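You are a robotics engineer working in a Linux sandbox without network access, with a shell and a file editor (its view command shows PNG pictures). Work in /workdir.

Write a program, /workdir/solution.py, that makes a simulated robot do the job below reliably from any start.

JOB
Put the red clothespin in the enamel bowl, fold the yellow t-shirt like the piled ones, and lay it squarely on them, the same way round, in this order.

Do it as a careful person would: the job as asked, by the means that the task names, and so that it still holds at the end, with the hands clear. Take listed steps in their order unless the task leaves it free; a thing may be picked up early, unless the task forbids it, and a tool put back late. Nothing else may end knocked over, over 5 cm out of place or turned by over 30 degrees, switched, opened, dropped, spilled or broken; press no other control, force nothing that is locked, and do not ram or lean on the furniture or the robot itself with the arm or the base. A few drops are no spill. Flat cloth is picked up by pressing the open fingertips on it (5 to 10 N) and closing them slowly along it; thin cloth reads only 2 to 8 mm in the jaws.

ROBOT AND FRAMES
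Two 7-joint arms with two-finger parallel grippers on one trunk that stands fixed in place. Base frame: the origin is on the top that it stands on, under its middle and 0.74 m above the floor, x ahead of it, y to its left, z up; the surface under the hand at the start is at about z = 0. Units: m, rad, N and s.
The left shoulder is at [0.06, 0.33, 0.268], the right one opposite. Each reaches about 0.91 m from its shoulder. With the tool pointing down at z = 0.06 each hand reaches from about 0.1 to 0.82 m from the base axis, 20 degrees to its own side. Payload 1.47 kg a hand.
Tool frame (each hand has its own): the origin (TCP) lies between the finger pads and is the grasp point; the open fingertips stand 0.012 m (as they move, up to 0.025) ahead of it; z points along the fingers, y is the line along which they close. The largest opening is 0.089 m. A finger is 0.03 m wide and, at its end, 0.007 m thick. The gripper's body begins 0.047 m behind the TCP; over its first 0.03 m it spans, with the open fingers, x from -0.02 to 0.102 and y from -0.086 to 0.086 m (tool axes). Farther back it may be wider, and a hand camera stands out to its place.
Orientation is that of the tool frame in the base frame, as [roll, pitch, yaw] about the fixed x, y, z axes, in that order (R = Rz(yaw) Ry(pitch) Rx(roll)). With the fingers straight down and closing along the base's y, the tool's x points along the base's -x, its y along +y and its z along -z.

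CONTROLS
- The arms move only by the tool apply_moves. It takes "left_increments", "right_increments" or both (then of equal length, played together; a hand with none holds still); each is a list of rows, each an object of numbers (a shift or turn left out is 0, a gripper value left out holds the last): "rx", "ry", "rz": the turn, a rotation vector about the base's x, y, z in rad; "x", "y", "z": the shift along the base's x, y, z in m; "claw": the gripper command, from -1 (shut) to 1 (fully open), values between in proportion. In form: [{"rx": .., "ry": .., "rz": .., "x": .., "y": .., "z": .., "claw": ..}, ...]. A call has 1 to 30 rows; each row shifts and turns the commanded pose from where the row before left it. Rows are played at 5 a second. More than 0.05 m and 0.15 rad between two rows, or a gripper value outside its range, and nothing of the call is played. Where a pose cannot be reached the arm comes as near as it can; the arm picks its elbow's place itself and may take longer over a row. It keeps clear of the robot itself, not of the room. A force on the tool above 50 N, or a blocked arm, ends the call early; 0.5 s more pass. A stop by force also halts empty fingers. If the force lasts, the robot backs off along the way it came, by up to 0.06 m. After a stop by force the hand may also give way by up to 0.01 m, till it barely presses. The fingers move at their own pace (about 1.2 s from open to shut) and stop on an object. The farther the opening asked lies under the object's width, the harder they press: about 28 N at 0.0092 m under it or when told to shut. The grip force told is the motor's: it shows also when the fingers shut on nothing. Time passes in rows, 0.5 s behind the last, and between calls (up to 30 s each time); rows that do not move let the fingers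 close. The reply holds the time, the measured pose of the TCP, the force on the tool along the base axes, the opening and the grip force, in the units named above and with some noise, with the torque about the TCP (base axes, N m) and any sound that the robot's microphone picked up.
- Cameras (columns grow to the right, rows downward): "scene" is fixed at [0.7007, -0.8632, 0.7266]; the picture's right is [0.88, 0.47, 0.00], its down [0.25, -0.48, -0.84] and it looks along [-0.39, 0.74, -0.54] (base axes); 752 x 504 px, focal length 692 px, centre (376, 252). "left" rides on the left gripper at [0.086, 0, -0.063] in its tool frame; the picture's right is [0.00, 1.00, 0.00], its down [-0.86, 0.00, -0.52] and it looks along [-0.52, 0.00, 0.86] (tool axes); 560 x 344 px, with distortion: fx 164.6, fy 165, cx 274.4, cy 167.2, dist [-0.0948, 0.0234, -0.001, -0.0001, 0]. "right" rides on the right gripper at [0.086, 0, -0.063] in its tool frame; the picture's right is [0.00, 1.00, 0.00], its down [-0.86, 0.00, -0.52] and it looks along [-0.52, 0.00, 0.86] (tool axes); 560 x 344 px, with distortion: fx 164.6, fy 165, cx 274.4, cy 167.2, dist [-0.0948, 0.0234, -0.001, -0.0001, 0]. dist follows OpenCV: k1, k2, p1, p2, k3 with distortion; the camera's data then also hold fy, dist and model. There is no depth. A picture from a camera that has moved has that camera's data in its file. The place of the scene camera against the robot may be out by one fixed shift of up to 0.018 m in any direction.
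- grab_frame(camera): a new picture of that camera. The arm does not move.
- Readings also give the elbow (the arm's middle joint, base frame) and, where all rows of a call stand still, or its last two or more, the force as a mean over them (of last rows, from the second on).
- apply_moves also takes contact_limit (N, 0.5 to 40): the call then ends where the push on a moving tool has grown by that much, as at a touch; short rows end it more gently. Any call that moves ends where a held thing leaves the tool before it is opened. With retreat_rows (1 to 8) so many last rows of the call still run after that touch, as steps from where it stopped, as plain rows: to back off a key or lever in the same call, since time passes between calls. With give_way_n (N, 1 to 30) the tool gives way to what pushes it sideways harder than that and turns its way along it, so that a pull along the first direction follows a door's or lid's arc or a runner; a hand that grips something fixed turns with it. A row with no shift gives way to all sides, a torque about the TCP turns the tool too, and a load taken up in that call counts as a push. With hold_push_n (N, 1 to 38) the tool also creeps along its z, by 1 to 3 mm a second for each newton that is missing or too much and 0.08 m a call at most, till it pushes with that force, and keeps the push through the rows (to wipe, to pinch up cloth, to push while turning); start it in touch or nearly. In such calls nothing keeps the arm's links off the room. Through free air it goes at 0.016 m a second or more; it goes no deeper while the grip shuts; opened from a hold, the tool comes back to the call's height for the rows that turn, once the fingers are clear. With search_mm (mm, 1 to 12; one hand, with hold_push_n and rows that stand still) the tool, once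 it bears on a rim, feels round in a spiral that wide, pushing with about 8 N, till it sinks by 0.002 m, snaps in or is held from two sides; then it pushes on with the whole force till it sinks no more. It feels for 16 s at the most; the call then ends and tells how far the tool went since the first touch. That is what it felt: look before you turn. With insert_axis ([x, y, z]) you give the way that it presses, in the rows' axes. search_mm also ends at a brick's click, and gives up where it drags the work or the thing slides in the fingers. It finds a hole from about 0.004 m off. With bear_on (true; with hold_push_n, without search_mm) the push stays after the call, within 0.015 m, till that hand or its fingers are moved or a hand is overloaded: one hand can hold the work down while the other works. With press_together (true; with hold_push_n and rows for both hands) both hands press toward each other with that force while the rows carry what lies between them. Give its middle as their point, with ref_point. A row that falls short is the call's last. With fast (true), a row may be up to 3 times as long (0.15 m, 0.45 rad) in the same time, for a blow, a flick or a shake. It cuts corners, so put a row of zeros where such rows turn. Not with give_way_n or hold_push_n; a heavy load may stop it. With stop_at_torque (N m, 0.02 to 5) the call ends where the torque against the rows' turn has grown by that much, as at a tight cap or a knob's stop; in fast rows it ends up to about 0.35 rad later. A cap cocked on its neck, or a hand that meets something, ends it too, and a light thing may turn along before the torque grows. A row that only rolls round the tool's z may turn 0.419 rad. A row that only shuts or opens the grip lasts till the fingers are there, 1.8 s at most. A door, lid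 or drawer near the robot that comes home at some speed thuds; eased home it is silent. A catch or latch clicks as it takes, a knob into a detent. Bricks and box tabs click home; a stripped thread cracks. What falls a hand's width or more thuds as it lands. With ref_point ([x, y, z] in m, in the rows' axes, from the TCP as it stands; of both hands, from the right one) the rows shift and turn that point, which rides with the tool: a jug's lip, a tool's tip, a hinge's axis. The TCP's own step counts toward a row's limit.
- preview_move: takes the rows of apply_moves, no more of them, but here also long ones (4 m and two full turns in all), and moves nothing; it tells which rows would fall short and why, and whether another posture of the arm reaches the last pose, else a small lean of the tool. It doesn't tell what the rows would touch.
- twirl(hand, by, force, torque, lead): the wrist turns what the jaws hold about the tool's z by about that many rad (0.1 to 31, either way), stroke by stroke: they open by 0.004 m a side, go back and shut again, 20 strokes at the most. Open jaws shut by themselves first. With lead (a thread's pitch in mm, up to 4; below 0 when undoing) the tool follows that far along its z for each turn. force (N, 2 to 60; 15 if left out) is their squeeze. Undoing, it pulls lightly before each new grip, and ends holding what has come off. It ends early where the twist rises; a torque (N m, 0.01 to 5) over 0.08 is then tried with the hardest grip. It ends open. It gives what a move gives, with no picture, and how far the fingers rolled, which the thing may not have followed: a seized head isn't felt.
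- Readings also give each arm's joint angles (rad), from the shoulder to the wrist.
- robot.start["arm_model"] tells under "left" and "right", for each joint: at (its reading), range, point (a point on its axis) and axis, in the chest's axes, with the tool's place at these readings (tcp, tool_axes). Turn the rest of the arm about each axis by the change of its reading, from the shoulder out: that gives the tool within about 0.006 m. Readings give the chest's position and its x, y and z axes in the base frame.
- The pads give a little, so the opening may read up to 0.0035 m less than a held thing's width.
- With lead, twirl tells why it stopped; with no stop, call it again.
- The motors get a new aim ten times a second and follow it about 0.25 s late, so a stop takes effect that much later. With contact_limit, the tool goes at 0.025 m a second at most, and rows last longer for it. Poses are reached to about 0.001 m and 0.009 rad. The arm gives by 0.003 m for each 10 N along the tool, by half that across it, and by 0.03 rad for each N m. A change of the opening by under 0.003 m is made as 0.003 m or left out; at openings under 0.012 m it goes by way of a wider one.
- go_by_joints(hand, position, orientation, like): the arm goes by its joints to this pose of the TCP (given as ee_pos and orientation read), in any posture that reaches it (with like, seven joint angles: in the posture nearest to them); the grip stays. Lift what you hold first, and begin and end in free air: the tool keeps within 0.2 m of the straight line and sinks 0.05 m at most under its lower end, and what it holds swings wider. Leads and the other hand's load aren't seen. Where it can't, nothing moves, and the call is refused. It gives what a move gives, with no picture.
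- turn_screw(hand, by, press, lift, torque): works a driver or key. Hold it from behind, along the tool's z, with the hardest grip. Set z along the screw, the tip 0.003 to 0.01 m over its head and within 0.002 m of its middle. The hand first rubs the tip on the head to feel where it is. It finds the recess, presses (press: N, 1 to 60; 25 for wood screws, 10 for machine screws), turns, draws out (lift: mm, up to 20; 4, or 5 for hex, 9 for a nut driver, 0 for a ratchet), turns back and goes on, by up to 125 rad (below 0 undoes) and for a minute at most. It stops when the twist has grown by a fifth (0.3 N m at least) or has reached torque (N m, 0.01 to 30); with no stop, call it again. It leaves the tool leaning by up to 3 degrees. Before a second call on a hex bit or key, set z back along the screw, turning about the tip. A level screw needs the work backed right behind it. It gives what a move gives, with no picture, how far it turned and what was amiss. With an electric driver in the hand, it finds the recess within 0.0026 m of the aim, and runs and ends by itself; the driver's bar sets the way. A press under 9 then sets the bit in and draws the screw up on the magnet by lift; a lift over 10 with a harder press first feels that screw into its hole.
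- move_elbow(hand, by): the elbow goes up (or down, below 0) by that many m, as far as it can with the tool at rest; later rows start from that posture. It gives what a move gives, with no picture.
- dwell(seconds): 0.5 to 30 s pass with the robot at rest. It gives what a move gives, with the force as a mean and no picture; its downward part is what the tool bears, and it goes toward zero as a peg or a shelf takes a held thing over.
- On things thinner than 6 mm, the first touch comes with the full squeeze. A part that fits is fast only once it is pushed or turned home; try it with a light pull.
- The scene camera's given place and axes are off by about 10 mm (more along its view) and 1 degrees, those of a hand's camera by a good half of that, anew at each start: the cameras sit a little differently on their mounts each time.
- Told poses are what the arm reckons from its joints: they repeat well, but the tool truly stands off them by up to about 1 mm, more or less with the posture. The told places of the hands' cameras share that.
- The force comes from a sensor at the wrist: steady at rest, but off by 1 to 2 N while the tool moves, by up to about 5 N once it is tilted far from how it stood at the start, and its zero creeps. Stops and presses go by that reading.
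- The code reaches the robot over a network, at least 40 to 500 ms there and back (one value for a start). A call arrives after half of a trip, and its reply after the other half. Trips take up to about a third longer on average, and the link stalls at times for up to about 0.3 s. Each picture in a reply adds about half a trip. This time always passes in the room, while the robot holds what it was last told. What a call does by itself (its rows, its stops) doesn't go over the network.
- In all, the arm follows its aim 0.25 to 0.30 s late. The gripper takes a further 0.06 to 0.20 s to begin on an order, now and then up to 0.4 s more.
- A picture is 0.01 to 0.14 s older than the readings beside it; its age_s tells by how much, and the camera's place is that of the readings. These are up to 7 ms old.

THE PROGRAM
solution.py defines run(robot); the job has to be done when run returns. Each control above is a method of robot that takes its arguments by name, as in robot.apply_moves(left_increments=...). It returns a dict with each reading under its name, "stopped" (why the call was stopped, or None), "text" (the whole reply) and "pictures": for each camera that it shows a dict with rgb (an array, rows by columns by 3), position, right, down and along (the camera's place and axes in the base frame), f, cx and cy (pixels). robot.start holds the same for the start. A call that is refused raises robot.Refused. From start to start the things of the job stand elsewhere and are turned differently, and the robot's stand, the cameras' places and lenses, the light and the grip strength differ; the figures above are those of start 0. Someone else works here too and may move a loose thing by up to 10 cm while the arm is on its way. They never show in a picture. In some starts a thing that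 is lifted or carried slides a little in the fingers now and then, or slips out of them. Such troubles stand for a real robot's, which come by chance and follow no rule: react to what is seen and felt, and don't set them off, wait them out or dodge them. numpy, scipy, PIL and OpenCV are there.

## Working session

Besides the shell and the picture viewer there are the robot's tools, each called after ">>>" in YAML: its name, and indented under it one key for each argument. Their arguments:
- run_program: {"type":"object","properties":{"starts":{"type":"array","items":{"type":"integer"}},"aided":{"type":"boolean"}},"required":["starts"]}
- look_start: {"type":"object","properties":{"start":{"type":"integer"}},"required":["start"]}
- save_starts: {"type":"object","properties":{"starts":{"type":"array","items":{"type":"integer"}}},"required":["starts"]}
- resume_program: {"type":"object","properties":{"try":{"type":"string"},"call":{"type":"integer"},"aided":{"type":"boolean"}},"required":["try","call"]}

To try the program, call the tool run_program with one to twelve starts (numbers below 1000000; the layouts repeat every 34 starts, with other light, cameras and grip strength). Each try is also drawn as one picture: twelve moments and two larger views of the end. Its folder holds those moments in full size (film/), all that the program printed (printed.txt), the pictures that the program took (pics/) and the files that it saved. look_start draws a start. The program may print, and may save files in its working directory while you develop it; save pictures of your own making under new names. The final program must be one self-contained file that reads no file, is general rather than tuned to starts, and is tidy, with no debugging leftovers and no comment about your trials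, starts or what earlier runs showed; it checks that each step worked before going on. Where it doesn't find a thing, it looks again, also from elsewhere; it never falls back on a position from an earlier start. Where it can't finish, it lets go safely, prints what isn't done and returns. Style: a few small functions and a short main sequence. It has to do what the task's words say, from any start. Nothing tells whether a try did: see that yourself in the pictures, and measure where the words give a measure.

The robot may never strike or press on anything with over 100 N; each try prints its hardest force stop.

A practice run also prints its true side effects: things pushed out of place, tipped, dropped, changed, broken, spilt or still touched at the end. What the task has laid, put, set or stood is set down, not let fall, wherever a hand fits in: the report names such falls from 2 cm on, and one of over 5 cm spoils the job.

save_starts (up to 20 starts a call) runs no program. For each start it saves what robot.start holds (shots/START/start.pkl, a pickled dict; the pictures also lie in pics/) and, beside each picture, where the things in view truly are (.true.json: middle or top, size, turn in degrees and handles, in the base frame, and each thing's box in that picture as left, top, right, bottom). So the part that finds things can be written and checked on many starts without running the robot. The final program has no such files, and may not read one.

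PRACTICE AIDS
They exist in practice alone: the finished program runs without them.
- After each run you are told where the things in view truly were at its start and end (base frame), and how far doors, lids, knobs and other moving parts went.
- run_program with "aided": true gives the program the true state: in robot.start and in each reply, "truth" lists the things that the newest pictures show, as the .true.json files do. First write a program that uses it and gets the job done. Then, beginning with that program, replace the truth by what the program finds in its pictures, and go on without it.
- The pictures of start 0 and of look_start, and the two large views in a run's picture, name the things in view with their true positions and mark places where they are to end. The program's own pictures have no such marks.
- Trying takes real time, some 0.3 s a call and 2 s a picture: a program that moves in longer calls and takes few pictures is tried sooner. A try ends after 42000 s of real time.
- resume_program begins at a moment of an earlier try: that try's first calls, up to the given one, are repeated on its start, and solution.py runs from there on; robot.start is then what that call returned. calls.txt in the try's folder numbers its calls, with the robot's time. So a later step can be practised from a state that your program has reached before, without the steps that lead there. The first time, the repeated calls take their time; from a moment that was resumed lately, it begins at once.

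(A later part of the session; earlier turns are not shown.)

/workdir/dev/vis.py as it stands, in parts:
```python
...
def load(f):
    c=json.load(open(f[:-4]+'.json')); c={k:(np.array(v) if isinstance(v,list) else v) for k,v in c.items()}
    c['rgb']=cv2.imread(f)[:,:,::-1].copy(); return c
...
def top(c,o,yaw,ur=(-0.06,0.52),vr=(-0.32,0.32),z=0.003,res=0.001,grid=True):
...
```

View /workdir/view/a.png

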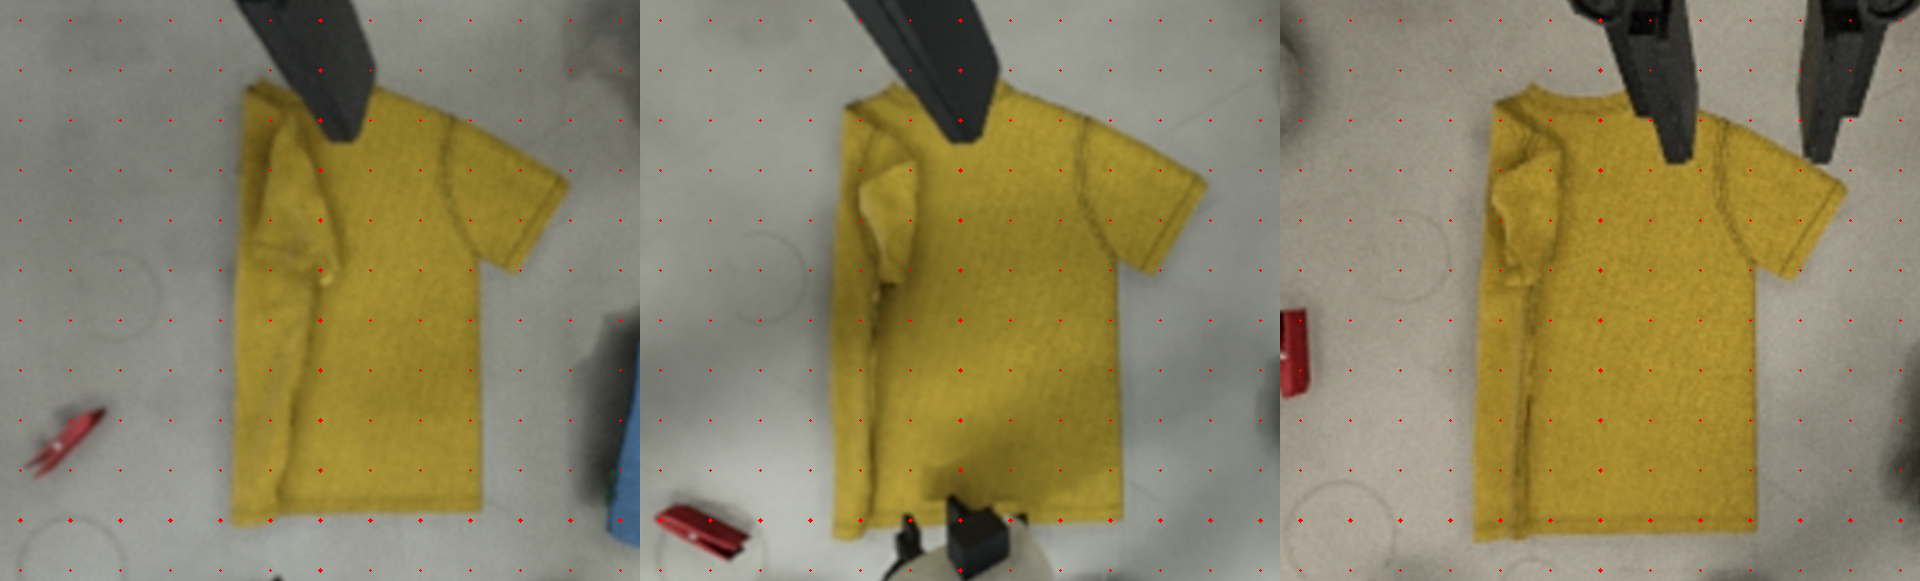

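View /workdir/view/b.png

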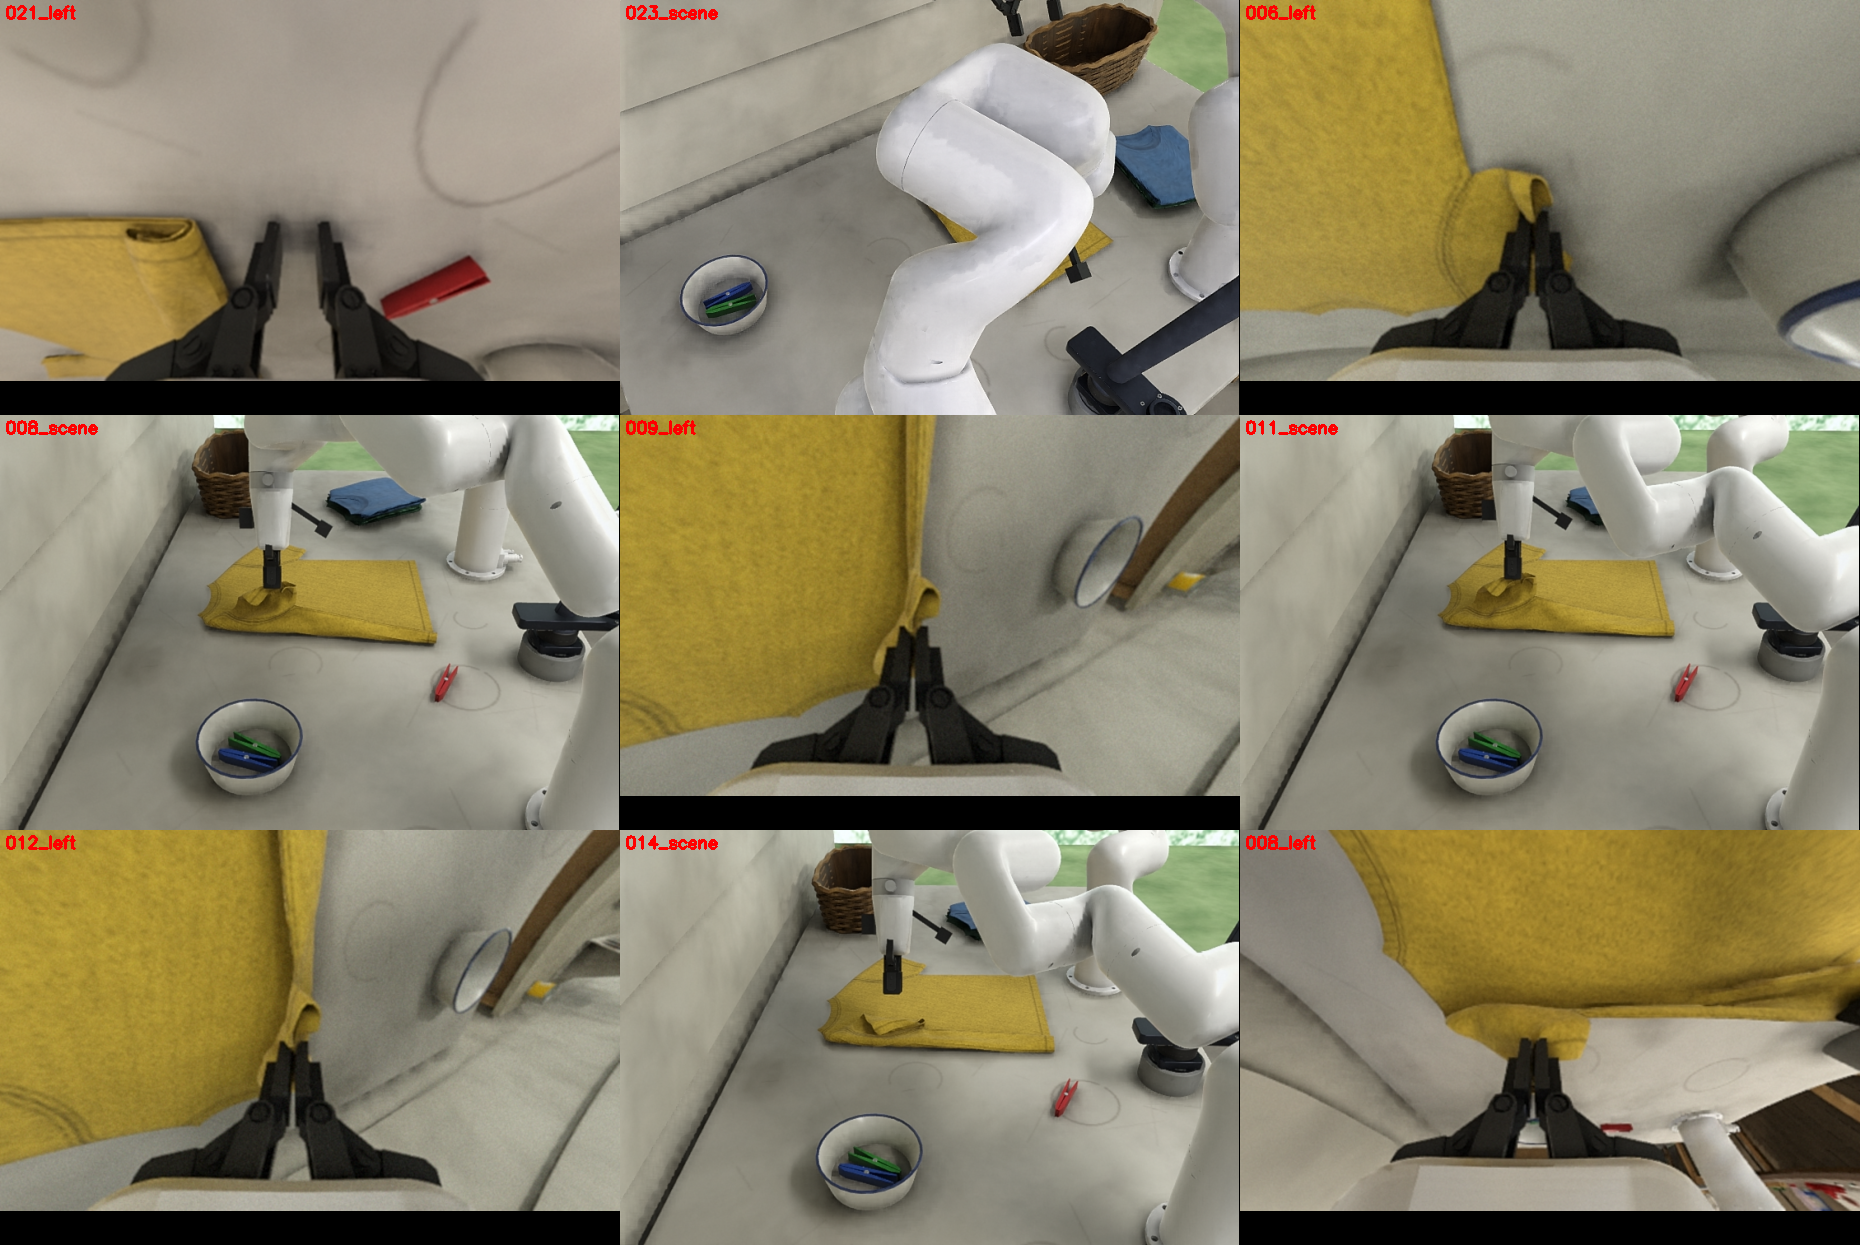

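```bash
cd /workdir; cat > dev/kin.py <<'E'
class Arm:
    """Kinematics of one arm, from the model that the robot gives at the start."""
    def __init__(s, start, hand):
        m = start['arm_model'][hand]
        o = np.array(start['chest position']); A = np.array(start['chest axes']).T
        s.at = np.array(m['at']); s.lim = np.array(m['range'])
        s.pt = np.array(m['point']) @ A.T + o; s.ax = np.array(m['axis']) @ A.T
        s.ax /= np.linalg.norm(s.ax, axis=1)[:, None]
        s.tcp = A @ m['tcp'] + o; s.R = A @ np.array(m['tool_axes']).T
    def fk(s, q):
        R, t = np.eye(3), np.zeros(3); P, W = [], []
        Ts = Rot.from_rotvec(s.ax * (np.asarray(q) - s.at)[:, None]).as_matrix()
        for p, a, T in zip(s.pt, s.ax, Ts):
            P.append(R @ p + t); W.append(R @ a)
            t = t + R @ (p - T @ p); R = R @ T
        return R @ s.tcp + t, R @ s.R, np.array(P), np.array(W)
    def ik(s, p, R, q, iters=60):
        q = np.array(q, float)
        for _ in range(iters):
            x, Q, P, W = s.fk(q)
            e = np.r_[p - x, 0.3 * Rot.from_matrix(R @ Q.T).as_rotvec()]
            J = np.vstack([np.cross(W, x - P).T, 0.3 * W.T])
            Ji = J.T @ np.linalg.inv(J @ J.T + 1e-4 * np.eye(6))
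            g = np.zeros(7); g[2] = -0.3 * q[2]
            d = Ji @ e + (np.eye(7) - Ji @ J) @ g
            q = np.clip(q + d / max(1, np.abs(d).max() / 0.3), s.lim[:, 0], s.lim[:, 1])
            if np.abs(d).max() < 1e-3: break
        return q, np.linalg.norm(e)
E
python3 - <<'E'
exec(open('dev/base.py').read()); exec(open('dev/kin.py').read())
np.set_printoptions(precision=2,suppress=True,linewidth=200)
for i in range(34):
    s=pickle.load(open(f'shots/{i}/start.pkl','rb'))
    print(i,np.array(s['left_ee_pos']),np.array(s['left_orientation']),s['left_joint angles'][6],np.array(s['right_ee_pos']),np.array(s['right_joint angles']), s['pictures']['right']['f'])
A=Arm(s,'right'); print(A.fk([0,0,0,1.57,0,1.57,0])[:2]); 
A=Arm(s,'left'); print(A.fk([0,0,0,1.57,0,1.57,0])[:2])
E
```

```text
0 [0.36 0.16 0.33] [3.14 0.   3.14] -2.402 [ 0.37 -0.12  0.34] [ 0.99 -0.37 -0.33  2.06 -0.12  1.43 -2.44] 164.6
1 [0.42 0.19 0.24] [-3.14  0.   -3.14] -2.698 [ 0.43 -0.17  0.3 ] [ 1.44 -0.44 -0.86  2.1  -0.34  1.35 -2.44] 164.6
2 [0.44 0.16 0.25] [-3.14  0.   -3.14] -2.641 [ 0.37 -0.13  0.32] [ 0.97 -0.4  -0.33  2.14 -0.12  1.38 -2.45] 164.6
3 [0.38 0.09 0.33] [-3.14  0.    3.14] -2.478 [ 0.4  -0.23  0.34] [ 1.35 -0.65 -0.76  2.11 -0.43  1.54 -2.43] 164.6
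4 [0.44 0.14 0.28] [-3.14  0.    3.14] -2.637 [ 0.4  -0.24  0.27] [ 1.32 -0.69 -0.82  2.31 -0.5   1.37 -2.41] 164.6
5 [0.41 0.22 0.26] [-3.14  0.   -3.14] -2.723 [ 0.44 -0.16  0.25] [ 1.46 -0.35 -0.92  2.18 -0.3   1.2  -2.46] 164.6
6 [0.46 0.34 0.27] [ 3.14  0.   -3.14] 2.827 [ 0.46 -0.08  0.27] [ 0.47 -0.02  0.09  1.95  0.    1.21 -2.57] 164.6
7 [0.45 0.12 0.24] [ 3.14  0.   -3.14] -2.642 [ 0.59 -0.31  0.24] [-1.08  0.63  1.43  1.75 -0.64  1.34 -2.66] 164.6
8 [0.44 0.15 0.27] [-3.14  0.   -3.14] -2.658 [ 0.37 -0.12  0.32] [ 0.83 -0.34 -0.19  2.11 -0.07  1.37 -2.48] 164.6
9 [0.41 0.35 0.32] [ 3.14  0.   -3.14] -2.644 [ 0.45 -0.12  0.29] [ 0.7  -0.13 -0.18  2.   -0.02  1.26 -2.62] 164.6
10 [0.44 0.14 0.27] [ 3.14  0.   -3.14] -2.648 [ 0.42 -0.19  0.27] [ 1.41 -0.51 -0.87  2.2  -0.4   1.31 -2.42] 164.6
11 [0.46 0.27 0.26] [-3.14  0.   -3.14] -2.44 [ 0.43 -0.17  0.24] [ 1.17 -0.29 -0.69  2.23 -0.2   1.15 -2.56] 164.6
12 [0.38 0.1  0.34] [-3.14  0.    3.14] -2.461 [ 0.34 -0.19  0.34] [ 1.06 -0.64 -0.43  2.23 -0.25  1.51 -2.42] 164.6
13 [0.42 0.19 0.31] [-3.14  0.    3.14] -2.501 [ 0.44 -0.15  0.29] [ 1.16 -0.27 -0.64  2.09 -0.17  1.27 -2.56] 164.6
14 [0.42 0.2  0.31] [-3.14  0.    3.14] -2.499 [ 0.43 -0.16  0.23] [ 1.17 -0.27 -0.69  2.24 -0.19  1.12 -2.56] 164.6
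15 [0.44 0.14 0.24] [ 3.14 -0.    3.14] -2.632 [ 0.4  -0.23  0.28] [ 1.12 -0.55 -0.67  2.26 -0.34  1.34 -2.53] 164.6
16 [0.45 0.48 0.27] [3.14 0.   3.14] 2.56 [ 0.53 -0.03  0.24] [ 0.13  0.34  0.51  1.63 -0.17  1.22 -2.46] 164.6
17 [0.37 0.12 0.3 ] [3.14 0.   3.14] -2.417 [ 0.41 -0.21  0.3 ] [ 1.4  -0.59 -0.84  2.18 -0.43  1.4  -2.41] 164.6
18 [0.39 0.07 0.32] [3.14 0.   3.14] -2.473 [ 0.38 -0.26  0.34] [ 1.1  -0.66 -0.62  2.18 -0.36  1.52 -2.54] 164.6
19 [0.39 0.03 0.32] [-3.14  0.   -3.14] -1.721 [ 0.46 -0.38  0.3 ] [-1.06 -0.37  0.79  2.07  0.27  1.35  2.77] 164.6
20 [0.43 0.16 0.3 ] [-3.14  0.    3.14] -2.632 [ 0.51 -0.25  0.24] [ 1.81 -0.69 -1.35  2.03 -0.69  1.35 -2.43] 164.6
21 [0.38 0.11 0.31] [-3.14  0.    3.14] -2.414 [ 0.4  -0.23  0.31] [ 1.35 -0.65 -0.79  2.19 -0.45  1.46 -2.42] 164.6
22 [0.45 0.09 0.23] [ 3.14 -0.    3.14] -2.599 [ 0.39 -0.24  0.29] [ 1.31 -0.73 -0.78  2.26 -0.49  1.46 -2.41] 164.6
23 [0.39 0.05 0.32] [-3.14  0.    3.14] -2.445 [ 0.39 -0.3   0.29] [ 1.36 -0.92 -0.87  2.28 -0.65  1.57 -2.39] 164.6
24 [0.42 0.28 0.27] [3.14 0.   3.14] -2.681 [ 0.39 -0.06  0.31] [ 0.62 -0.18  0.06  2.01  0.01  1.32 -2.46] 164.6
25 [0.52 0.04 0.32] [3.14 0.   3.14] -2.487 [ 0.44 -0.31  0.27] [ 1.19 -0.62 -0.91  2.23 -0.48  1.35 -2.65] 164.6
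26 [0.36 0.15 0.33] [ 3.14  0.   -3.14] -2.44 [ 0.44 -0.14  0.24] [ 0.88 -0.15 -0.39  2.16 -0.07  1.12 -2.62] 164.6
27 [0.43 0.17 0.24] [-3.14  0.   -3.14] -2.681 [ 0.4  -0.23  0.33] [ 1.34 -0.67 -0.76  2.13 -0.44  1.53 -2.42] 164.6
28 [0.44 0.42 0.32] [ 3.14  0.   -3.14] 2.794 [ 0.46 -0.01  0.27] [ 0.51  0.13  0.17  1.77 -0.02  1.24 -2.45] 164.6
29 [0.35 0.3  0.33] [3.14 0.   3.14] -2.583 [ 0.39 -0.03  0.29] [ 0.67 -0.12  0.06  1.98  0.01  1.28 -2.41] 164.6
30 [0.38 0.1  0.34] [ 3.14  0.   -3.14] -2.487 [ 0.34 -0.19  0.34] [ 1.08 -0.62 -0.44  2.23 -0.25  1.5  -2.41] 164.6
31 [0.07 0.73 0.33] [3.14 0.   3.14] 1.6 [0.52 0.01 0.3 ] [ 0.36  0.35  0.33  1.39 -0.11  1.41 -2.44] 164.6
32 [0.4  0.24 0.28] [-3.14  0.   -3.14] -2.351 [ 0.45 -0.09  0.28] [ 0.45 -0.06  0.1   1.97  0.01  1.23 -2.6 ] 164.6
33 [0.46 0.66 0.25] [ 3.14  0.   -3.14] 2.45 [ 0.39 -0.24  0.34] [ 1.33 -0.69 -0.74  2.12 -0.45  1.57 -2.42] 164.6
(array([ 0.53, -0.33,  0.39]), array([[ 1., -0.,  0.],
       [-0., -1., -0.],
       [ 0.,  0., -1.]]))
(array([0.53, 0.33, 0.39]), array([[ 1., -0.,  0.],
       [-0., -1.,  0.],
       [ 0., -0., -1.]]))
```

```bash
cd /workdir; cat > dev/base.py <<'E'
import time, pickle, json
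import numpy as np
import cv2
from scipy.spatial.transform import Rotation as Rot

DOWN = np.diag([-1.0, 1.0, -1.0])
LOG = open('log.txt','w')
def log(*a): print(*a, file=LOG, flush=True)
def Rz(a): return Rot.from_rotvec([0,0,a]).as_matrix()
def Ry(a): return Rot.from_rotvec([0,a,0]).as_matrix()
def Rx(a): return Rot.from_rotvec([a,0,0]).as_matrix()
def down(yaw=0.0, tilt=0.0, roll=0.0):
    return Rz(yaw) @ Ry(tilt) @ Rx(roll) @ DOWN
def claw_of(w): return float(np.clip(2*w/0.089-1,-1,1))

class Bot:
    def __init__(s, robot):
        s.r = robot; s.last = robot.start; s.t0=time.time()
        s.arm = {h:Arm(robot.start,h) for h in ('left','right')}
    def pos(s, h): return np.array(s.last[h+'_ee_pos'])
    def rot(s, h): return Rot.from_euler('xyz', s.last[h+'_orientation']).as_matrix()
    def show(s, tag='', h='right'):
        l = s.last
        log(f"[{l['clock']:.1f} {time.time()-s.t0:.0f}] {tag} {h[0].upper()} p={l[h+'_ee_pos']} f={l[h+'_ft_force']} gap={l[h+'_finger_gap']} g={l[h+'_grasp_force']} q={np.round(l[h+'_joint angles'],1)}", 'STOP:'+str(l['stopped'])[:90] if l['stopped'] else '')
    def call(s, **kw):
        s.last = s.r.apply_moves(**kw); return s.last
    def rows(s, h, poses, claw=None):
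        p, R = s.pos(h), s.rot(h); out = []
        for i, (q, Q) in enumerate(poses):
            d = q - p; w = Rot.from_matrix(Q @ R.T).as_rotvec()
            n = int(np.ceil(max(np.linalg.norm(d)/0.049, np.linalg.norm(w)/0.148, 1e-6)))
            row = {k: float(v)/n for k, v in zip(('x','y','z','rx','ry','rz'), np.r_[d,w])}
            if claw is not None: row['claw'] = float(claw if np.isscalar(claw) else claw[i])
            out += [row]*n; p, R = q, Q
        return out
    def path(s, h, poses, claw=None, tag='', **kw):
        s.play({h:s.rows(h,poses,claw)}, **kw)
        e=np.linalg.norm(s.pos(h)-poses[-1][0]); s.show(tag+(f' SHORT {e:.3f}' if e>0.006 else ''),h)
        if e>0.01 and not kw: print('short',tag,round(e,3))
    def play(s, rows, **kw):
        n = len(next(iter(rows.values())))
        for i in range(0, n, 30):
            s.call(**{h+'_increments': r[i:i+30] for h, r in rows.items()}, **kw)
            if s.last['stopped']: break
        return s.last
    def posture(s,h,p,R):
        A=s.arm[h]; d=p-A.pt[0]; az=np.arctan2(d[1],d[0])*A.ax[0][2]
        sols=[A.ik(p,R,[az,0,0,1.8,0,1.2,j]) for j in (-2,0,2)]
        return min(sols,key=lambda x:x[1]*100+abs(x[0][6])*0.1+abs(x[0][4]))[0]
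    def jump(s,h,p,R):
        s.last=s.r.go_by_joints(hand=h,position=[float(x) for x in p],orientation=Rot.from_matrix(R).as_euler('xyz').tolist(),like=s.posture(h,p,R).tolist()); s.show('jump',h)
    def pic(s, cam, tag=None):
        r = s.r.grab_frame(camera=cam); c=r['pictures'][cam]; s.truth=r.get('truth')
        if tag:
            cv2.imwrite(f'{tag}.png',c['rgb'][:,:,::-1]); json.dump({k:(v.tolist() if hasattr(v,'tolist') else v) for k,v in c.items() if k!='rgb'},open(f'{tag}.json','w'))
        return c

class Shirt:
    def __init__(s, truth):
        t = [t for t in truth if t['name']=='yellow t-shirt'][0]
        c = np.array(t['own_corners']); s.o = (c[0]+c[1])/2; s.o[2]=0
        d = np.array(t['neck'])-s.o; s.yaw = np.arctan2(d[1],d[0])
        json.dump([s.o.tolist(),s.yaw],open('frame.json','w'))
    def __call__(s,u,v,z=0.0): return s.o + Rz(s.yaw)@np.array([u,v,z])
def layout(robot):
    p=np.array(robot.start['pictures']['scene']['position']); q=np.array(robot.start['right_ee_pos'])
    c=[t for t in robot.start['truth'] if t['name']=='yellow t-shirt'][0]['centre']
    return int(np.argmin(np.linalg.norm(np.array(CENTRES)-c[:2],axis=1)))
def pinch(b, h, w, push=7, n=4):
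    b.play({h:[dict(z=-0.001)]*1+[dict(x=1e-4*(-1)**i,claw=claw_of(w*(1-(i+1)/n))) for i in range(n)]+[dict(z=0.0)]*1}, hold_push_n=push); b.show('pinch',h)
def tool(S, psi=0.0, lean=0.0, pitch=0.0):
    return Rz(S.yaw)@Rx(lean)@Ry(pitch)@Rz(psi)@DOWN
def at(tip,R,ahead=0.025): return np.array(tip)-ahead*R[:,2], R
E
python3 - <<'E'
import json
C=[]
for i in range(34):
    th={}
    for c in ['scene','left','right']:
        for t in json.load(open(f'shots/{i}/pics/000_{c}.true.json'))['things']: th[t['name']]=t
    C.append(th['yellow t-shirt']['centre'][:2])
open('dev/centres.py','w').write('CENTRES='+str(C)+'\n')
E
cat > dev/e4.py <<'E'
PI=np.pi
D=dict(g=(0.30,0.215),psi=0,hk=0.9,l0=0,l1=0.8,w=0.03,n=10,v0=0.09,z1=0.018,du=0.0)
VAR={1:dict(hk=0.6),3:dict(),4:dict(l1=0.3),5:dict(g=(0.275,0.20)),6:dict(g=(0.275,0.20),psi=1,l0=-0.3,z1=0.025),
 7:dict(psi=1,l0=-0.3,z1=0.025),8:dict(psi=1,l0=-0.3,hk=0.6,z1=0.025),9:dict(psi=1,l1=0.4,z1=0.025),
 17:dict(g=(0.292,0.222),psi=-0.33),21:dict(g=(0.275,0.205),psi=-0.33,hk=1.05),27:dict(g=(0.275,0.20),n=6,hk=0.8),32:dict(g=(0.275,0.20),du=0.025)}
def side(b,S,sg,P):
    u,vg=P['g']; psi=-PI+sg*P['psi']*PI/2; w=P['w']
    R=tool(S,psi,sg*P['l0'])
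    b.jump('right',*at(S(u,sg*vg,0.12),R))
    b.path('right',[at(S(u,sg*vg,0.04),R),at(S(u,sg*vg,0.015),R),at(S(u,sg*vg,0.003+0.015*abs(np.sin(P['l0']))),R)],claw_of(w),'down')
    pinch(b,'right',w)
    L=vg-P['v0']; A=[]
    for t in np.arange(1,P['n']+1)/P['n']:
        a=PI*t; R=tool(S,psi,sg*(P['l0']+(P['l1']-P['l0'])*t))
        A.append(at(S(u+P['du']*np.sin(a),sg*(P['v0']+L*np.cos(a)),0.004+(P['z1']-0.004)*t+L*P['hk']*np.sin(a)),R))
    b.path('right',A,tag='over'); b.pic('right',f'over{sg}')
    p,R=A[-1]
    b.path('right',[(p+[0,0,0.001*i],R) for i in (1,2,3)]+[(p-0.04*R[:,2],R),(p-0.04*R[:,2]+[0,0,0.12],R)],claw_of(0.03),'release')
    b.jump('right',S(0.20,0,0.32),down(S.yaw-PI,0.5)); b.pic('right',f'top{sg}')
def run(robot):
    b = Bot(robot); S = Shirt(robot.start['truth']); k=layout(robot)
    P=dict(D,**VAR[k]); log(k,P)
    b.jump('left',np.array([0.25,0.6,0.3]),down(-0.3))
    side(b,S,1,P); side(b,S,-1,P)
    print(round(time.time()-b.t0))
E
cat dev/base.py dev/kin.py dev/centres.py dev/e4.py > solution.py
```

```text
(no output)
```

>>> run_program:
  starts: [1,3,4,5,6,7,8,9,17,21,27,32]
  aided: true

```text
start 1: the program ran to its end; ended at 38 s after 17 calls; force stops 0; side effects: none; picture: runs/007_start1/film.png
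truly, at the start (base frame, m): red clothespin middle [0.185, 0.067, 0.008], turned 64.0 degrees; enamel bowl middle [0.482, 0.233, 0.025], turned -23.0 degrees; yellow t-shirt middle [0.414, -0.188, 0.002], its own corners (two of the hem, then the upper outer ends) [[0.183, -0.355, 0.002], [0.182, -0.022, 0.002], [0.529, 0.065, 0.003], [0.529, -0.44, 0.003]], the middle of its top edge [0.617, -0.188, 0.002], 100% lying open; green clothespin middle [0.477, 0.222, 0.012], turned 153.0 degrees; blue clothespin middle [0.487, 0.244, 0.012], turned -15.0 degrees
truly, at the end (base frame, m): red clothespin middle [0.185, 0.067, 0.008], turned 64.0 degrees; enamel bowl middle [0.482, 0.233, 0.025], turned -23.0 degrees; yellow t-shirt middle [0.417, -0.192, 0.008], its own corners (two of the hem, then the upper outer ends) [[0.191, -0.267, 0.007], [0.2, -0.111, 0.006], [0.515, -0.205, 0.01], [0.521, -0.127, 0.027]], the middle of its top edge [0.619, -0.186, 0.002], 50% lying open
892

start 3: the program ran to its end; ended at 40 s after 17 calls; force stops 0; side effects: none; picture: runs/007_start3/film.png
truly, at the start (base frame, m): red clothespin middle [0.13, 0.105, 0.008], turned 12.0 degrees; enamel bowl middle [0.416, 0.168, 0.025], turned 100.0 degrees; yellow t-shirt middle [0.419, -0.236, 0.002], its own corners (two of the hem, then the upper outer ends) [[0.181, -0.394, 0.002], [0.194, -0.061, 0.002], [0.543, 0.011, 0.003], [0.524, -0.493, 0.003]], the middle of its top edge [0.622, -0.244, 0.002], 100% lying open; blue clothespin middle [0.404, 0.166, 0.012], turned 108.0 degrees; green clothespin middle [0.427, 0.17, 0.012], turned -84.0 degrees
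truly, at the end (base frame, m): red clothespin middle [0.13, 0.105, 0.008], turned 12.0 degrees; enamel bowl middle [0.416, 0.168, 0.025], turned 100.0 degrees; yellow t-shirt middle [0.425, -0.243, 0.008], its own corners (two of the hem, then the upper outer ends) [[0.186, -0.286, 0.009], [0.267, -0.072, 0.012], [0.518, -0.264, 0.021], [0.527, -0.184, 0.023]], the middle of its top edge [0.623, -0.248, 0.002], 52% lying open
933

start 4: the program ran to its end; ended at 42 s after 17 calls; force stops 0; side effects: none; picture: runs/007_start4/film.png
truly, at the start (base frame, m): red clothespin middle [0.335, 0.115, 0.008], turned -173.0 degrees; enamel bowl middle [0.593, 0.186, 0.025], turned -38.0 degrees; yellow t-shirt middle [0.403, -0.184, 0.002], its own corners (two of the hem, then the upper outer ends) [[0.18, -0.362, 0.002], [0.163, -0.029, 0.002], [0.505, 0.074, 0.003], [0.53, -0.43, 0.003]], the middle of its top edge [0.606, -0.173, 0.002], 100% lying open; green clothespin middle [0.586, 0.176, 0.012], turned 138.0 degrees; blue clothespin middle [0.6, 0.195, 0.012], turned -30.0 degrees
truly, at the end (base frame, m): red clothespin middle [0.335, 0.115, 0.008], turned -173.0 degrees; enamel bowl middle [0.593, 0.186, 0.025], turned -38.0 degrees; yellow t-shirt middle [0.408, -0.188, 0.009], its own corners (two of the hem, then the upper outer ends) [[0.227, -0.33, 0.005], [0.235, -0.055, 0.005], [0.505, -0.203, 0.023], [0.509, -0.114, 0.026]], the middle of its top edge [0.607, -0.176, 0.002], 51% lying open
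966

start 5: the program ran to its end; ended at 41 s after 17 calls; force stops 0; side effects: none; picture: runs/007_start5/film.png
truly, at the start (base frame, m): red clothespin middle [0.309, 0.223, 0.008], turned -106.0 degrees; enamel bowl middle [0.451, 0.196, 0.025], turned 34.0 degrees; yellow t-shirt middle [0.387, -0.156, 0.002], its own corners (two of the hem, then the upper outer ends) [[0.15, -0.315, 0.002], [0.161, 0.018, 0.002], [0.51, 0.092, 0.003], [0.494, -0.412, 0.003]], the middle of its top edge [0.59, -0.163, 0.002], 100% lying open; blue clothespin middle [0.444, 0.206, 0.012], turned 42.0 degrees; green clothespin middle [0.457, 0.186, 0.012], turned -150.0 degrees
truly, at the end (base frame, m): red clothespin middle [0.309, 0.223, 0.008], turned -106.0 degrees; enamel bowl middle [0.451, 0.196, 0.025], turned 34.0 degrees; yellow t-shirt middle [0.389, -0.155, 0.01], its own corners (two of the hem, then the upper outer ends) [[0.189, -0.281, 0.008], [0.239, 0.003, 0.002], [0.44, -0.122, 0.009], [0.458, -0.162, 0.038]], the middle of its top edge [0.589, -0.166, 0.002], 51% lying open
926

start 6: the program ran to its end; ended at 36 s after 17 calls; force stops 0; side effects: none; picture: runs/007_start6/film.png
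truly, at the start (base frame, m): red clothespin middle [0.049, 0.111, 0.008], turned -111.0 degrees; enamel bowl middle [0.425, 0.279, 0.025], turned 1.0 degrees; yellow t-shirt middle [0.361, -0.081, 0.002], its own corners (two of the hem, then the upper outer ends) [[0.125, -0.241, 0.002], [0.135, 0.092, 0.002], [0.483, 0.168, 0.003], [0.468, -0.337, 0.003]], the middle of its top edge [0.564, -0.087, 0.002], 100% lying open; blue clothespin middle [0.424, 0.291, 0.012], turned 9.0 degrees; green clothespin middle [0.425, 0.267, 0.012], turned 177.0 degrees
truly, at the end (base frame, m): red clothespin middle [0.049, 0.111, 0.008], turned -111.0 degrees; enamel bowl middle [0.425, 0.279, 0.025], turned 1.0 degrees; yellow t-shirt middle [0.354, -0.083, 0.01], its own corners (two of the hem, then the upper outer ends) [[0.183, -0.234, 0.002], [0.181, 0.074, 0.004], [0.372, -0.054, 0.013], [0.352, -0.107, 0.032]], the middle of its top edge [0.557, -0.09, 0.002], 53% lying open
801

start 7: the program ran to its end; ended at 45 s after 17 calls; force stops 0; side effects: none; picture: runs/007_start7/film.png
truly, at the start (base frame, m): red clothespin middle [0.454, 0.047, 0.008], turned 144.0 degrees; enamel bowl middle [0.615, 0.199, 0.025], turned 74.0 degrees; yellow t-shirt middle [0.399, -0.247, 0.002], its own corners (two of the hem, then the upper outer ends) [[0.178, -0.427, 0.002], [0.158, -0.095, 0.002], [0.498, 0.011, 0.003], [0.53, -0.491, 0.003]], the middle of its top edge [0.601, -0.234, 0.002], 100% lying open; blue clothespin middle [0.603, 0.203, 0.012], turned 82.0 degrees; green clothespin middle [0.626, 0.196, 0.012], turned -110.0 degrees
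truly, at the end (base frame, m): red clothespin middle [0.454, 0.047, 0.008], turned 144.0 degrees; enamel bowl middle [0.615, 0.199, 0.025], turned 74.0 degrees; yellow t-shirt middle [0.4, -0.25, 0.009], its own corners (two of the hem, then the upper outer ends) [[0.22, -0.397, 0.005], [0.226, -0.101, 0.006], [0.433, -0.241, 0.014], [0.432, -0.236, 0.035]], the middle of its top edge [0.599, -0.236, 0.002], 52% lying open
933

start 8: the program ran to its end; ended at 38 s after 17 calls; force stops 0; side effects: none; picture: runs/007_start8/film.png
truly, at the start (base frame, m): red clothespin middle [0.298, 0.06, 0.008], turned 136.0 degrees; enamel bowl middle [0.366, 0.363, 0.025], turned 109.0 degrees; yellow t-shirt middle [0.413, -0.206, 0.002], its own corners (two of the hem, then the upper outer ends) [[0.193, -0.387, 0.002], [0.171, -0.055, 0.002], [0.51, 0.054, 0.003], [0.545, -0.45, 0.003]], the middle of its top edge [0.615, -0.192, 0.002], 100% lying open; blue clothespin middle [0.355, 0.359, 0.012], turned 117.0 degrees; green clothespin middle [0.378, 0.367, 0.012], turned -75.0 degrees
truly, at the end (base frame, m): red clothespin middle [0.298, 0.06, 0.008], turned 136.0 degrees; enamel bowl middle [0.366, 0.363, 0.025], turned 109.0 degrees; yellow t-shirt middle [0.412, -0.211, 0.009], its own corners (two of the hem, then the upper outer ends) [[0.191, -0.286, 0.007], [0.186, -0.176, 0.007], [0.473, -0.175, 0.009], [0.489, -0.212, 0.04]], the middle of its top edge [0.614, -0.194, 0.002], 47% lying open; green clothespin middle [0.378, 0.367, 0.012], turned -75.0 degrees; blue clothespin middle [0.355, 0.359, 0.012], turned 117.0 degrees
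757

start 9: the program ran to its end; ended at 39 s after 17 calls; force stops 0; side effects: none; picture: runs/007_start9/film.png
truly, at the start (base frame, m): red clothespin middle [0.289, 0.16, 0.008], turned -47.0 degrees; enamel bowl middle [0.5, 0.397, 0.025], turned -100.0 degrees; yellow t-shirt middle [0.438, -0.101, 0.002], its own corners (two of the hem, then the upper outer ends) [[0.205, -0.265, 0.002], [0.209, 0.068, 0.002], [0.556, 0.15, 0.003], [0.55, -0.355, 0.003]], the middle of its top edge [0.641, -0.104, 0.002], 100% lying open; green clothespin middle [0.488, 0.399, 0.012], turned 76.0 degrees; blue clothespin middle [0.512, 0.395, 0.012], turned -92.0 degrees
truly, at the end (base frame, m): red clothespin middle [0.289, 0.16, 0.008], turned -47.0 degrees; enamel bowl middle [0.5, 0.397, 0.025], turned -100.0 degrees; yellow t-shirt middle [0.447, -0.104, 0.013], its own corners (two of the hem, then the upper outer ends) [[0.277, -0.217, 0.003], [0.265, -0.01, 0.015], [0.482, -0.094, 0.01], [0.481, -0.092, 0.048]], the middle of its top edge [0.639, -0.105, 0.002], 38% lying open; green clothespin middle [0.488, 0.399, 0.012], turned 76.0 degrees; blue clothespin middle [0.512, 0.395, 0.012], turned -92.0 degrees
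847

start 17: the program ran to its end; ended at 47 s after 17 calls; force stops 0; side effects: none; picture: runs/007_start17/film.png
truly, at the start (base frame, m): red clothespin middle [0.326, 0.204, 0.008], turned 105.0 degrees; enamel bowl middle [0.465, 0.169, 0.025], turned -129.0 degrees; yellow t-shirt middle [0.397, -0.205, 0.002], its own corners (two of the hem, then the upper outer ends) [[0.161, -0.365, 0.002], [0.171, -0.032, 0.002], [0.519, 0.044, 0.003], [0.504, -0.461, 0.003]], the middle of its top edge [0.6, -0.211, 0.002], 100% lying open; green clothespin middle [0.455, 0.177, 0.012], turned 47.0 degrees; blue clothespin middle [0.474, 0.161, 0.012], turned -121.0 degrees
truly, at the end (base frame, m): red clothespin middle [0.326, 0.204, 0.008], turned 105.0 degrees; enamel bowl middle [0.465, 0.169, 0.025], turned -129.0 degrees; yellow t-shirt middle [0.401, -0.2, 0.009], its own corners (two of the hem, then the upper outer ends) [[0.176, -0.266, 0.008], [0.236, -0.049, 0.003], [0.453, -0.206, 0.014], [0.48, -0.19, 0.029]], the middle of its top edge [0.601, -0.202, 0.002], 48% lying open
1084

start 21: the program ran to its end; ended at 37 s after 17 calls; force stops 0; side effects: none; picture: runs/007_start21/film.png
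truly, at the start (base frame, m): red clothespin middle [0.307, 0.171, 0.008], turned -33.0 degrees; enamel bowl middle [0.477, 0.181, 0.025], turned -158.0 degrees; yellow t-shirt middle [0.384, -0.2, 0.002], its own corners (two of the hem, then the upper outer ends) [[0.153, -0.367, 0.002], [0.153, -0.034, 0.002], [0.499, 0.052, 0.003], [0.499, -0.452, 0.003]], the middle of its top edge [0.587, -0.2, 0.002], 100% lying open; green clothespin middle [0.472, 0.192, 0.012], turned 18.0 degrees; blue clothespin middle [0.481, 0.169, 0.012], turned -150.0 degrees; folded blue t-shirt middle [0.237, -0.518, 0.031], turned -95.0 degrees
truly, at the end (base frame, m): red clothespin middle [0.307, 0.171, 0.008], turned -33.0 degrees; enamel bowl middle [0.477, 0.181, 0.025], turned -158.0 degrees; yellow t-shirt middle [0.389, -0.198, 0.01], its own corners (two of the hem, then the upper outer ends) [[0.158, -0.247, 0.016], [0.24, -0.042, 0.003], [0.413, -0.182, 0.011], [0.406, -0.187, 0.041]], the middle of its top edge [0.587, -0.197, 0.002], 46% lying open; folded blue t-shirt middle [0.237, -0.518, 0.031], turned -95.0 degrees
882

start 27: the program ran to its end; ended at 38 s after 17 calls; force stops 0; side effects: none; picture: runs/007_start27/film.png
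truly, at the start (base frame, m): red clothespin middle [0.216, 0.102, 0.008], turned -65.0 degrees; enamel bowl middle [0.569, 0.172, 0.025], turned -128.0 degrees; yellow t-shirt middle [0.425, -0.22, 0.002], its own corners (two of the hem, then the upper outer ends) [[0.195, -0.388, 0.002], [0.192, -0.055, 0.002], [0.538, 0.033, 0.003], [0.542, -0.472, 0.003]], the middle of its top edge [0.628, -0.219, 0.002], 100% lying open; green clothespin middle [0.56, 0.18, 0.012], turned 48.0 degrees; blue clothespin middle [0.579, 0.165, 0.012], turned -120.0 degrees
truly, at the end (base frame, m): red clothespin middle [0.216, 0.102, 0.008], turned -65.0 degrees; enamel bowl middle [0.569, 0.172, 0.025], turned -128.0 degrees; yellow t-shirt middle [0.426, -0.22, 0.009], its own corners (two of the hem, then the upper outer ends) [[0.196, -0.283, 0.007], [0.253, -0.074, 0.002], [0.473, -0.2, 0.009], [0.501, -0.236, 0.044]], the middle of its top edge [0.628, -0.22, 0.002], 52% lying open
877

start 32: the program ran to its end; ended at 35 s after 17 calls; force stops 0; side effects: none; picture: runs/007_start32/film.png
truly, at the start (base frame, m): red clothespin middle [0.277, 0.337, 0.008], turned -8.0 degrees; enamel bowl middle [0.474, 0.224, 0.025], turned -128.0 degrees; yellow t-shirt middle [0.418, -0.17, 0.002], its own corners (two of the hem, then the upper outer ends) [[0.189, -0.34, 0.002], [0.184, -0.007, 0.002], [0.529, 0.084, 0.003], [0.537, -0.42, 0.003]], the middle of its top edge [0.621, -0.167, 0.002], 100% lying open; green clothespin middle [0.465, 0.231, 0.012], turned 48.0 degrees; blue clothespin middle [0.484, 0.217, 0.012], turned -120.0 degrees
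truly, at the end (base frame, m): red clothespin middle [0.277, 0.337, 0.008], turned -8.0 degrees; enamel bowl middle [0.474, 0.224, 0.025], turned -128.0 degrees; yellow t-shirt middle [0.431, -0.17, 0.009], its own corners (two of the hem, then the upper outer ends) [[0.244, -0.323, 0.002], [0.226, -0.066, 0.015], [0.526, -0.152, 0.012], [0.51, -0.179, 0.04]], the middle of its top edge [0.621, -0.163, 0.002], 51% lying open
795
```

```bash
cd /workdir; cat runs/007_start8/log.txt; cat > dev/tops.py <<'E'
import sys,glob,os; sys.path.insert(0,'dev')
from vis import *
# usage: tops.py run tag cols res [u0 u1 v]
run,tags,cols,res=sys.argv[1],sys.argv[2].split(','),int(sys.argv[3]),float(sys.argv[4])
u0,u1,v=map(float,sys.argv[5:8]) if len(sys.argv)>5 else (-0.04,0.48,0.19)
ims=[]
for d in sorted(glob.glob(f'runs/{run}_*'),key=lambda d:int(d.split('start')[1].split('_')[0])):
  for tag in tags:
    f=f'{d}/{tag}.png'
    if not os.path.exists(f): continue
    o,y=json.load(open(d+'/frame.json'))
    im=top(load(f),o,y,ur=(u0,u1),vr=(-v,v),res=res,z=0.008)
    im=np.clip(im*1.2,0,255).astype(np.uint8)
    cv2.putText(im,d.split('start')[1]+' '+tag,(4,18),0,0.6,(255,0,0),2); ims.append(im)
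while len(ims)%cols: ims.append(np.zeros_like(ims[0]))
cv2.imwrite('view/a.png',np.vstack([np.hstack(ims[i:i+cols]) for i in range(0,len(ims),cols)]))
E
python3 dev/tops.py 007 top-1 6 0.0012
```

```text
8 {'g': (0.3, 0.215), 'psi': 1, 'hk': 0.6, 'l0': -0.3, 'l1': 0.8, 'w': 0.03, 'n': 10, 'v0': 0.09, 'z1': 0.025, 'du': 0.0}
[5.9 16] jump L p=[0.2505, 0.5998, 0.2996] f=[-0.1, 0.1, 0.1] gap=0.0888 g=0.0 q=[-1.  -0.5 -0.   2.3  0.   1.3  1.9] 
[8.7 26] jump R p=[0.4667, 0.0211, 0.1435] f=[-0.3, 0.1, 0.8] gap=0.0888 g=0.1 q=[ 0.8  0.5  0.   1.7 -0.2  1.2 -0.7] 
[10.2 43] down R p=[0.4663, 0.0206, 0.0318] f=[-0.2, 0.0, 0.6] gap=0.03 g=0.0 q=[ 0.8  0.6  0.   1.7 -0.3  1.  -0.7] 
[13.2 178] pinch R p=[0.4684, 0.0198, 0.0292] f=[0.8, 0.0, 7.4] gap=0.0033 g=28.0 q=[ 0.8  0.6  0.   1.7 -0.3  1.  -0.7] 
[16.0 330] over R p=[0.4831, -0.2543, 0.0385] f=[-0.4, -0.1, 0.6] gap=0.0033 g=27.5 q=[-0.2  0.4  0.   2.2  1.   1.  -2.5] 
[18.3 399] release R p=[0.4862, -0.2826, 0.1898] f=[0.0, -0.3, -0.4] gap=0.0303 g=0.0 q=[-0.2  0.1 -0.1  2.2  0.8  1.3 -2.3] 
[22.2 414] jump R p=[0.3812, -0.2077, 0.3205] f=[0.1, 0.1, 0.2] gap=0.0303 g=0.1 q=[ 0.4 -0.9  0.   2.6 -0.2  0.9  0.5] 
[25.1 425] jump R p=[0.4962, -0.422, 0.1436] f=[0.4, -0.1, 0.2] gap=0.03 g=0.1 q=[-0.2  0.1 -0.1  2.2  0.3  1.   1. ] 
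[27.3 469] down R p=[0.4961, -0.4236, 0.0316] f=[-0.2, -0.2, 0.3] gap=0.0303 g=0.0 q=[-0.3  0.3  0.   2.2  0.4  0.7  0.9] 
[30.1 566] pinch R p=[0.4996, -0.4229, 0.0295] f=[1.4, 0.7, 6.7] gap=0.0024 g=28.5 q=[-0.3  0.3  0.   2.2  0.4  0.7  0.9] 
[32.9 667] over R p=[0.4744, -0.1473, 0.0379] f=[-0.5, 0.0, 0.5] gap=0.0024 g=27.8 q=[ 0.6  0.6  0.2  1.9 -0.7  1.3  2.6] 
[35.1 742] release R p=[0.4754, -0.1199, 0.1906] f=[-0.6, 0.3, 0.6] gap=0.0297 g=0.0 q=[ 0.6  0.4  0.2  1.7 -0.6  1.6  2.5] 
[38.1 755] jump R p=[0.3816, -0.2076, 0.3202] f=[-0.3, 0.1, 0.2] gap=0.0297 g=0.0 q=[ 0.4 -0.9  0.   2.6 -0.2  0.9  0.5] 
```

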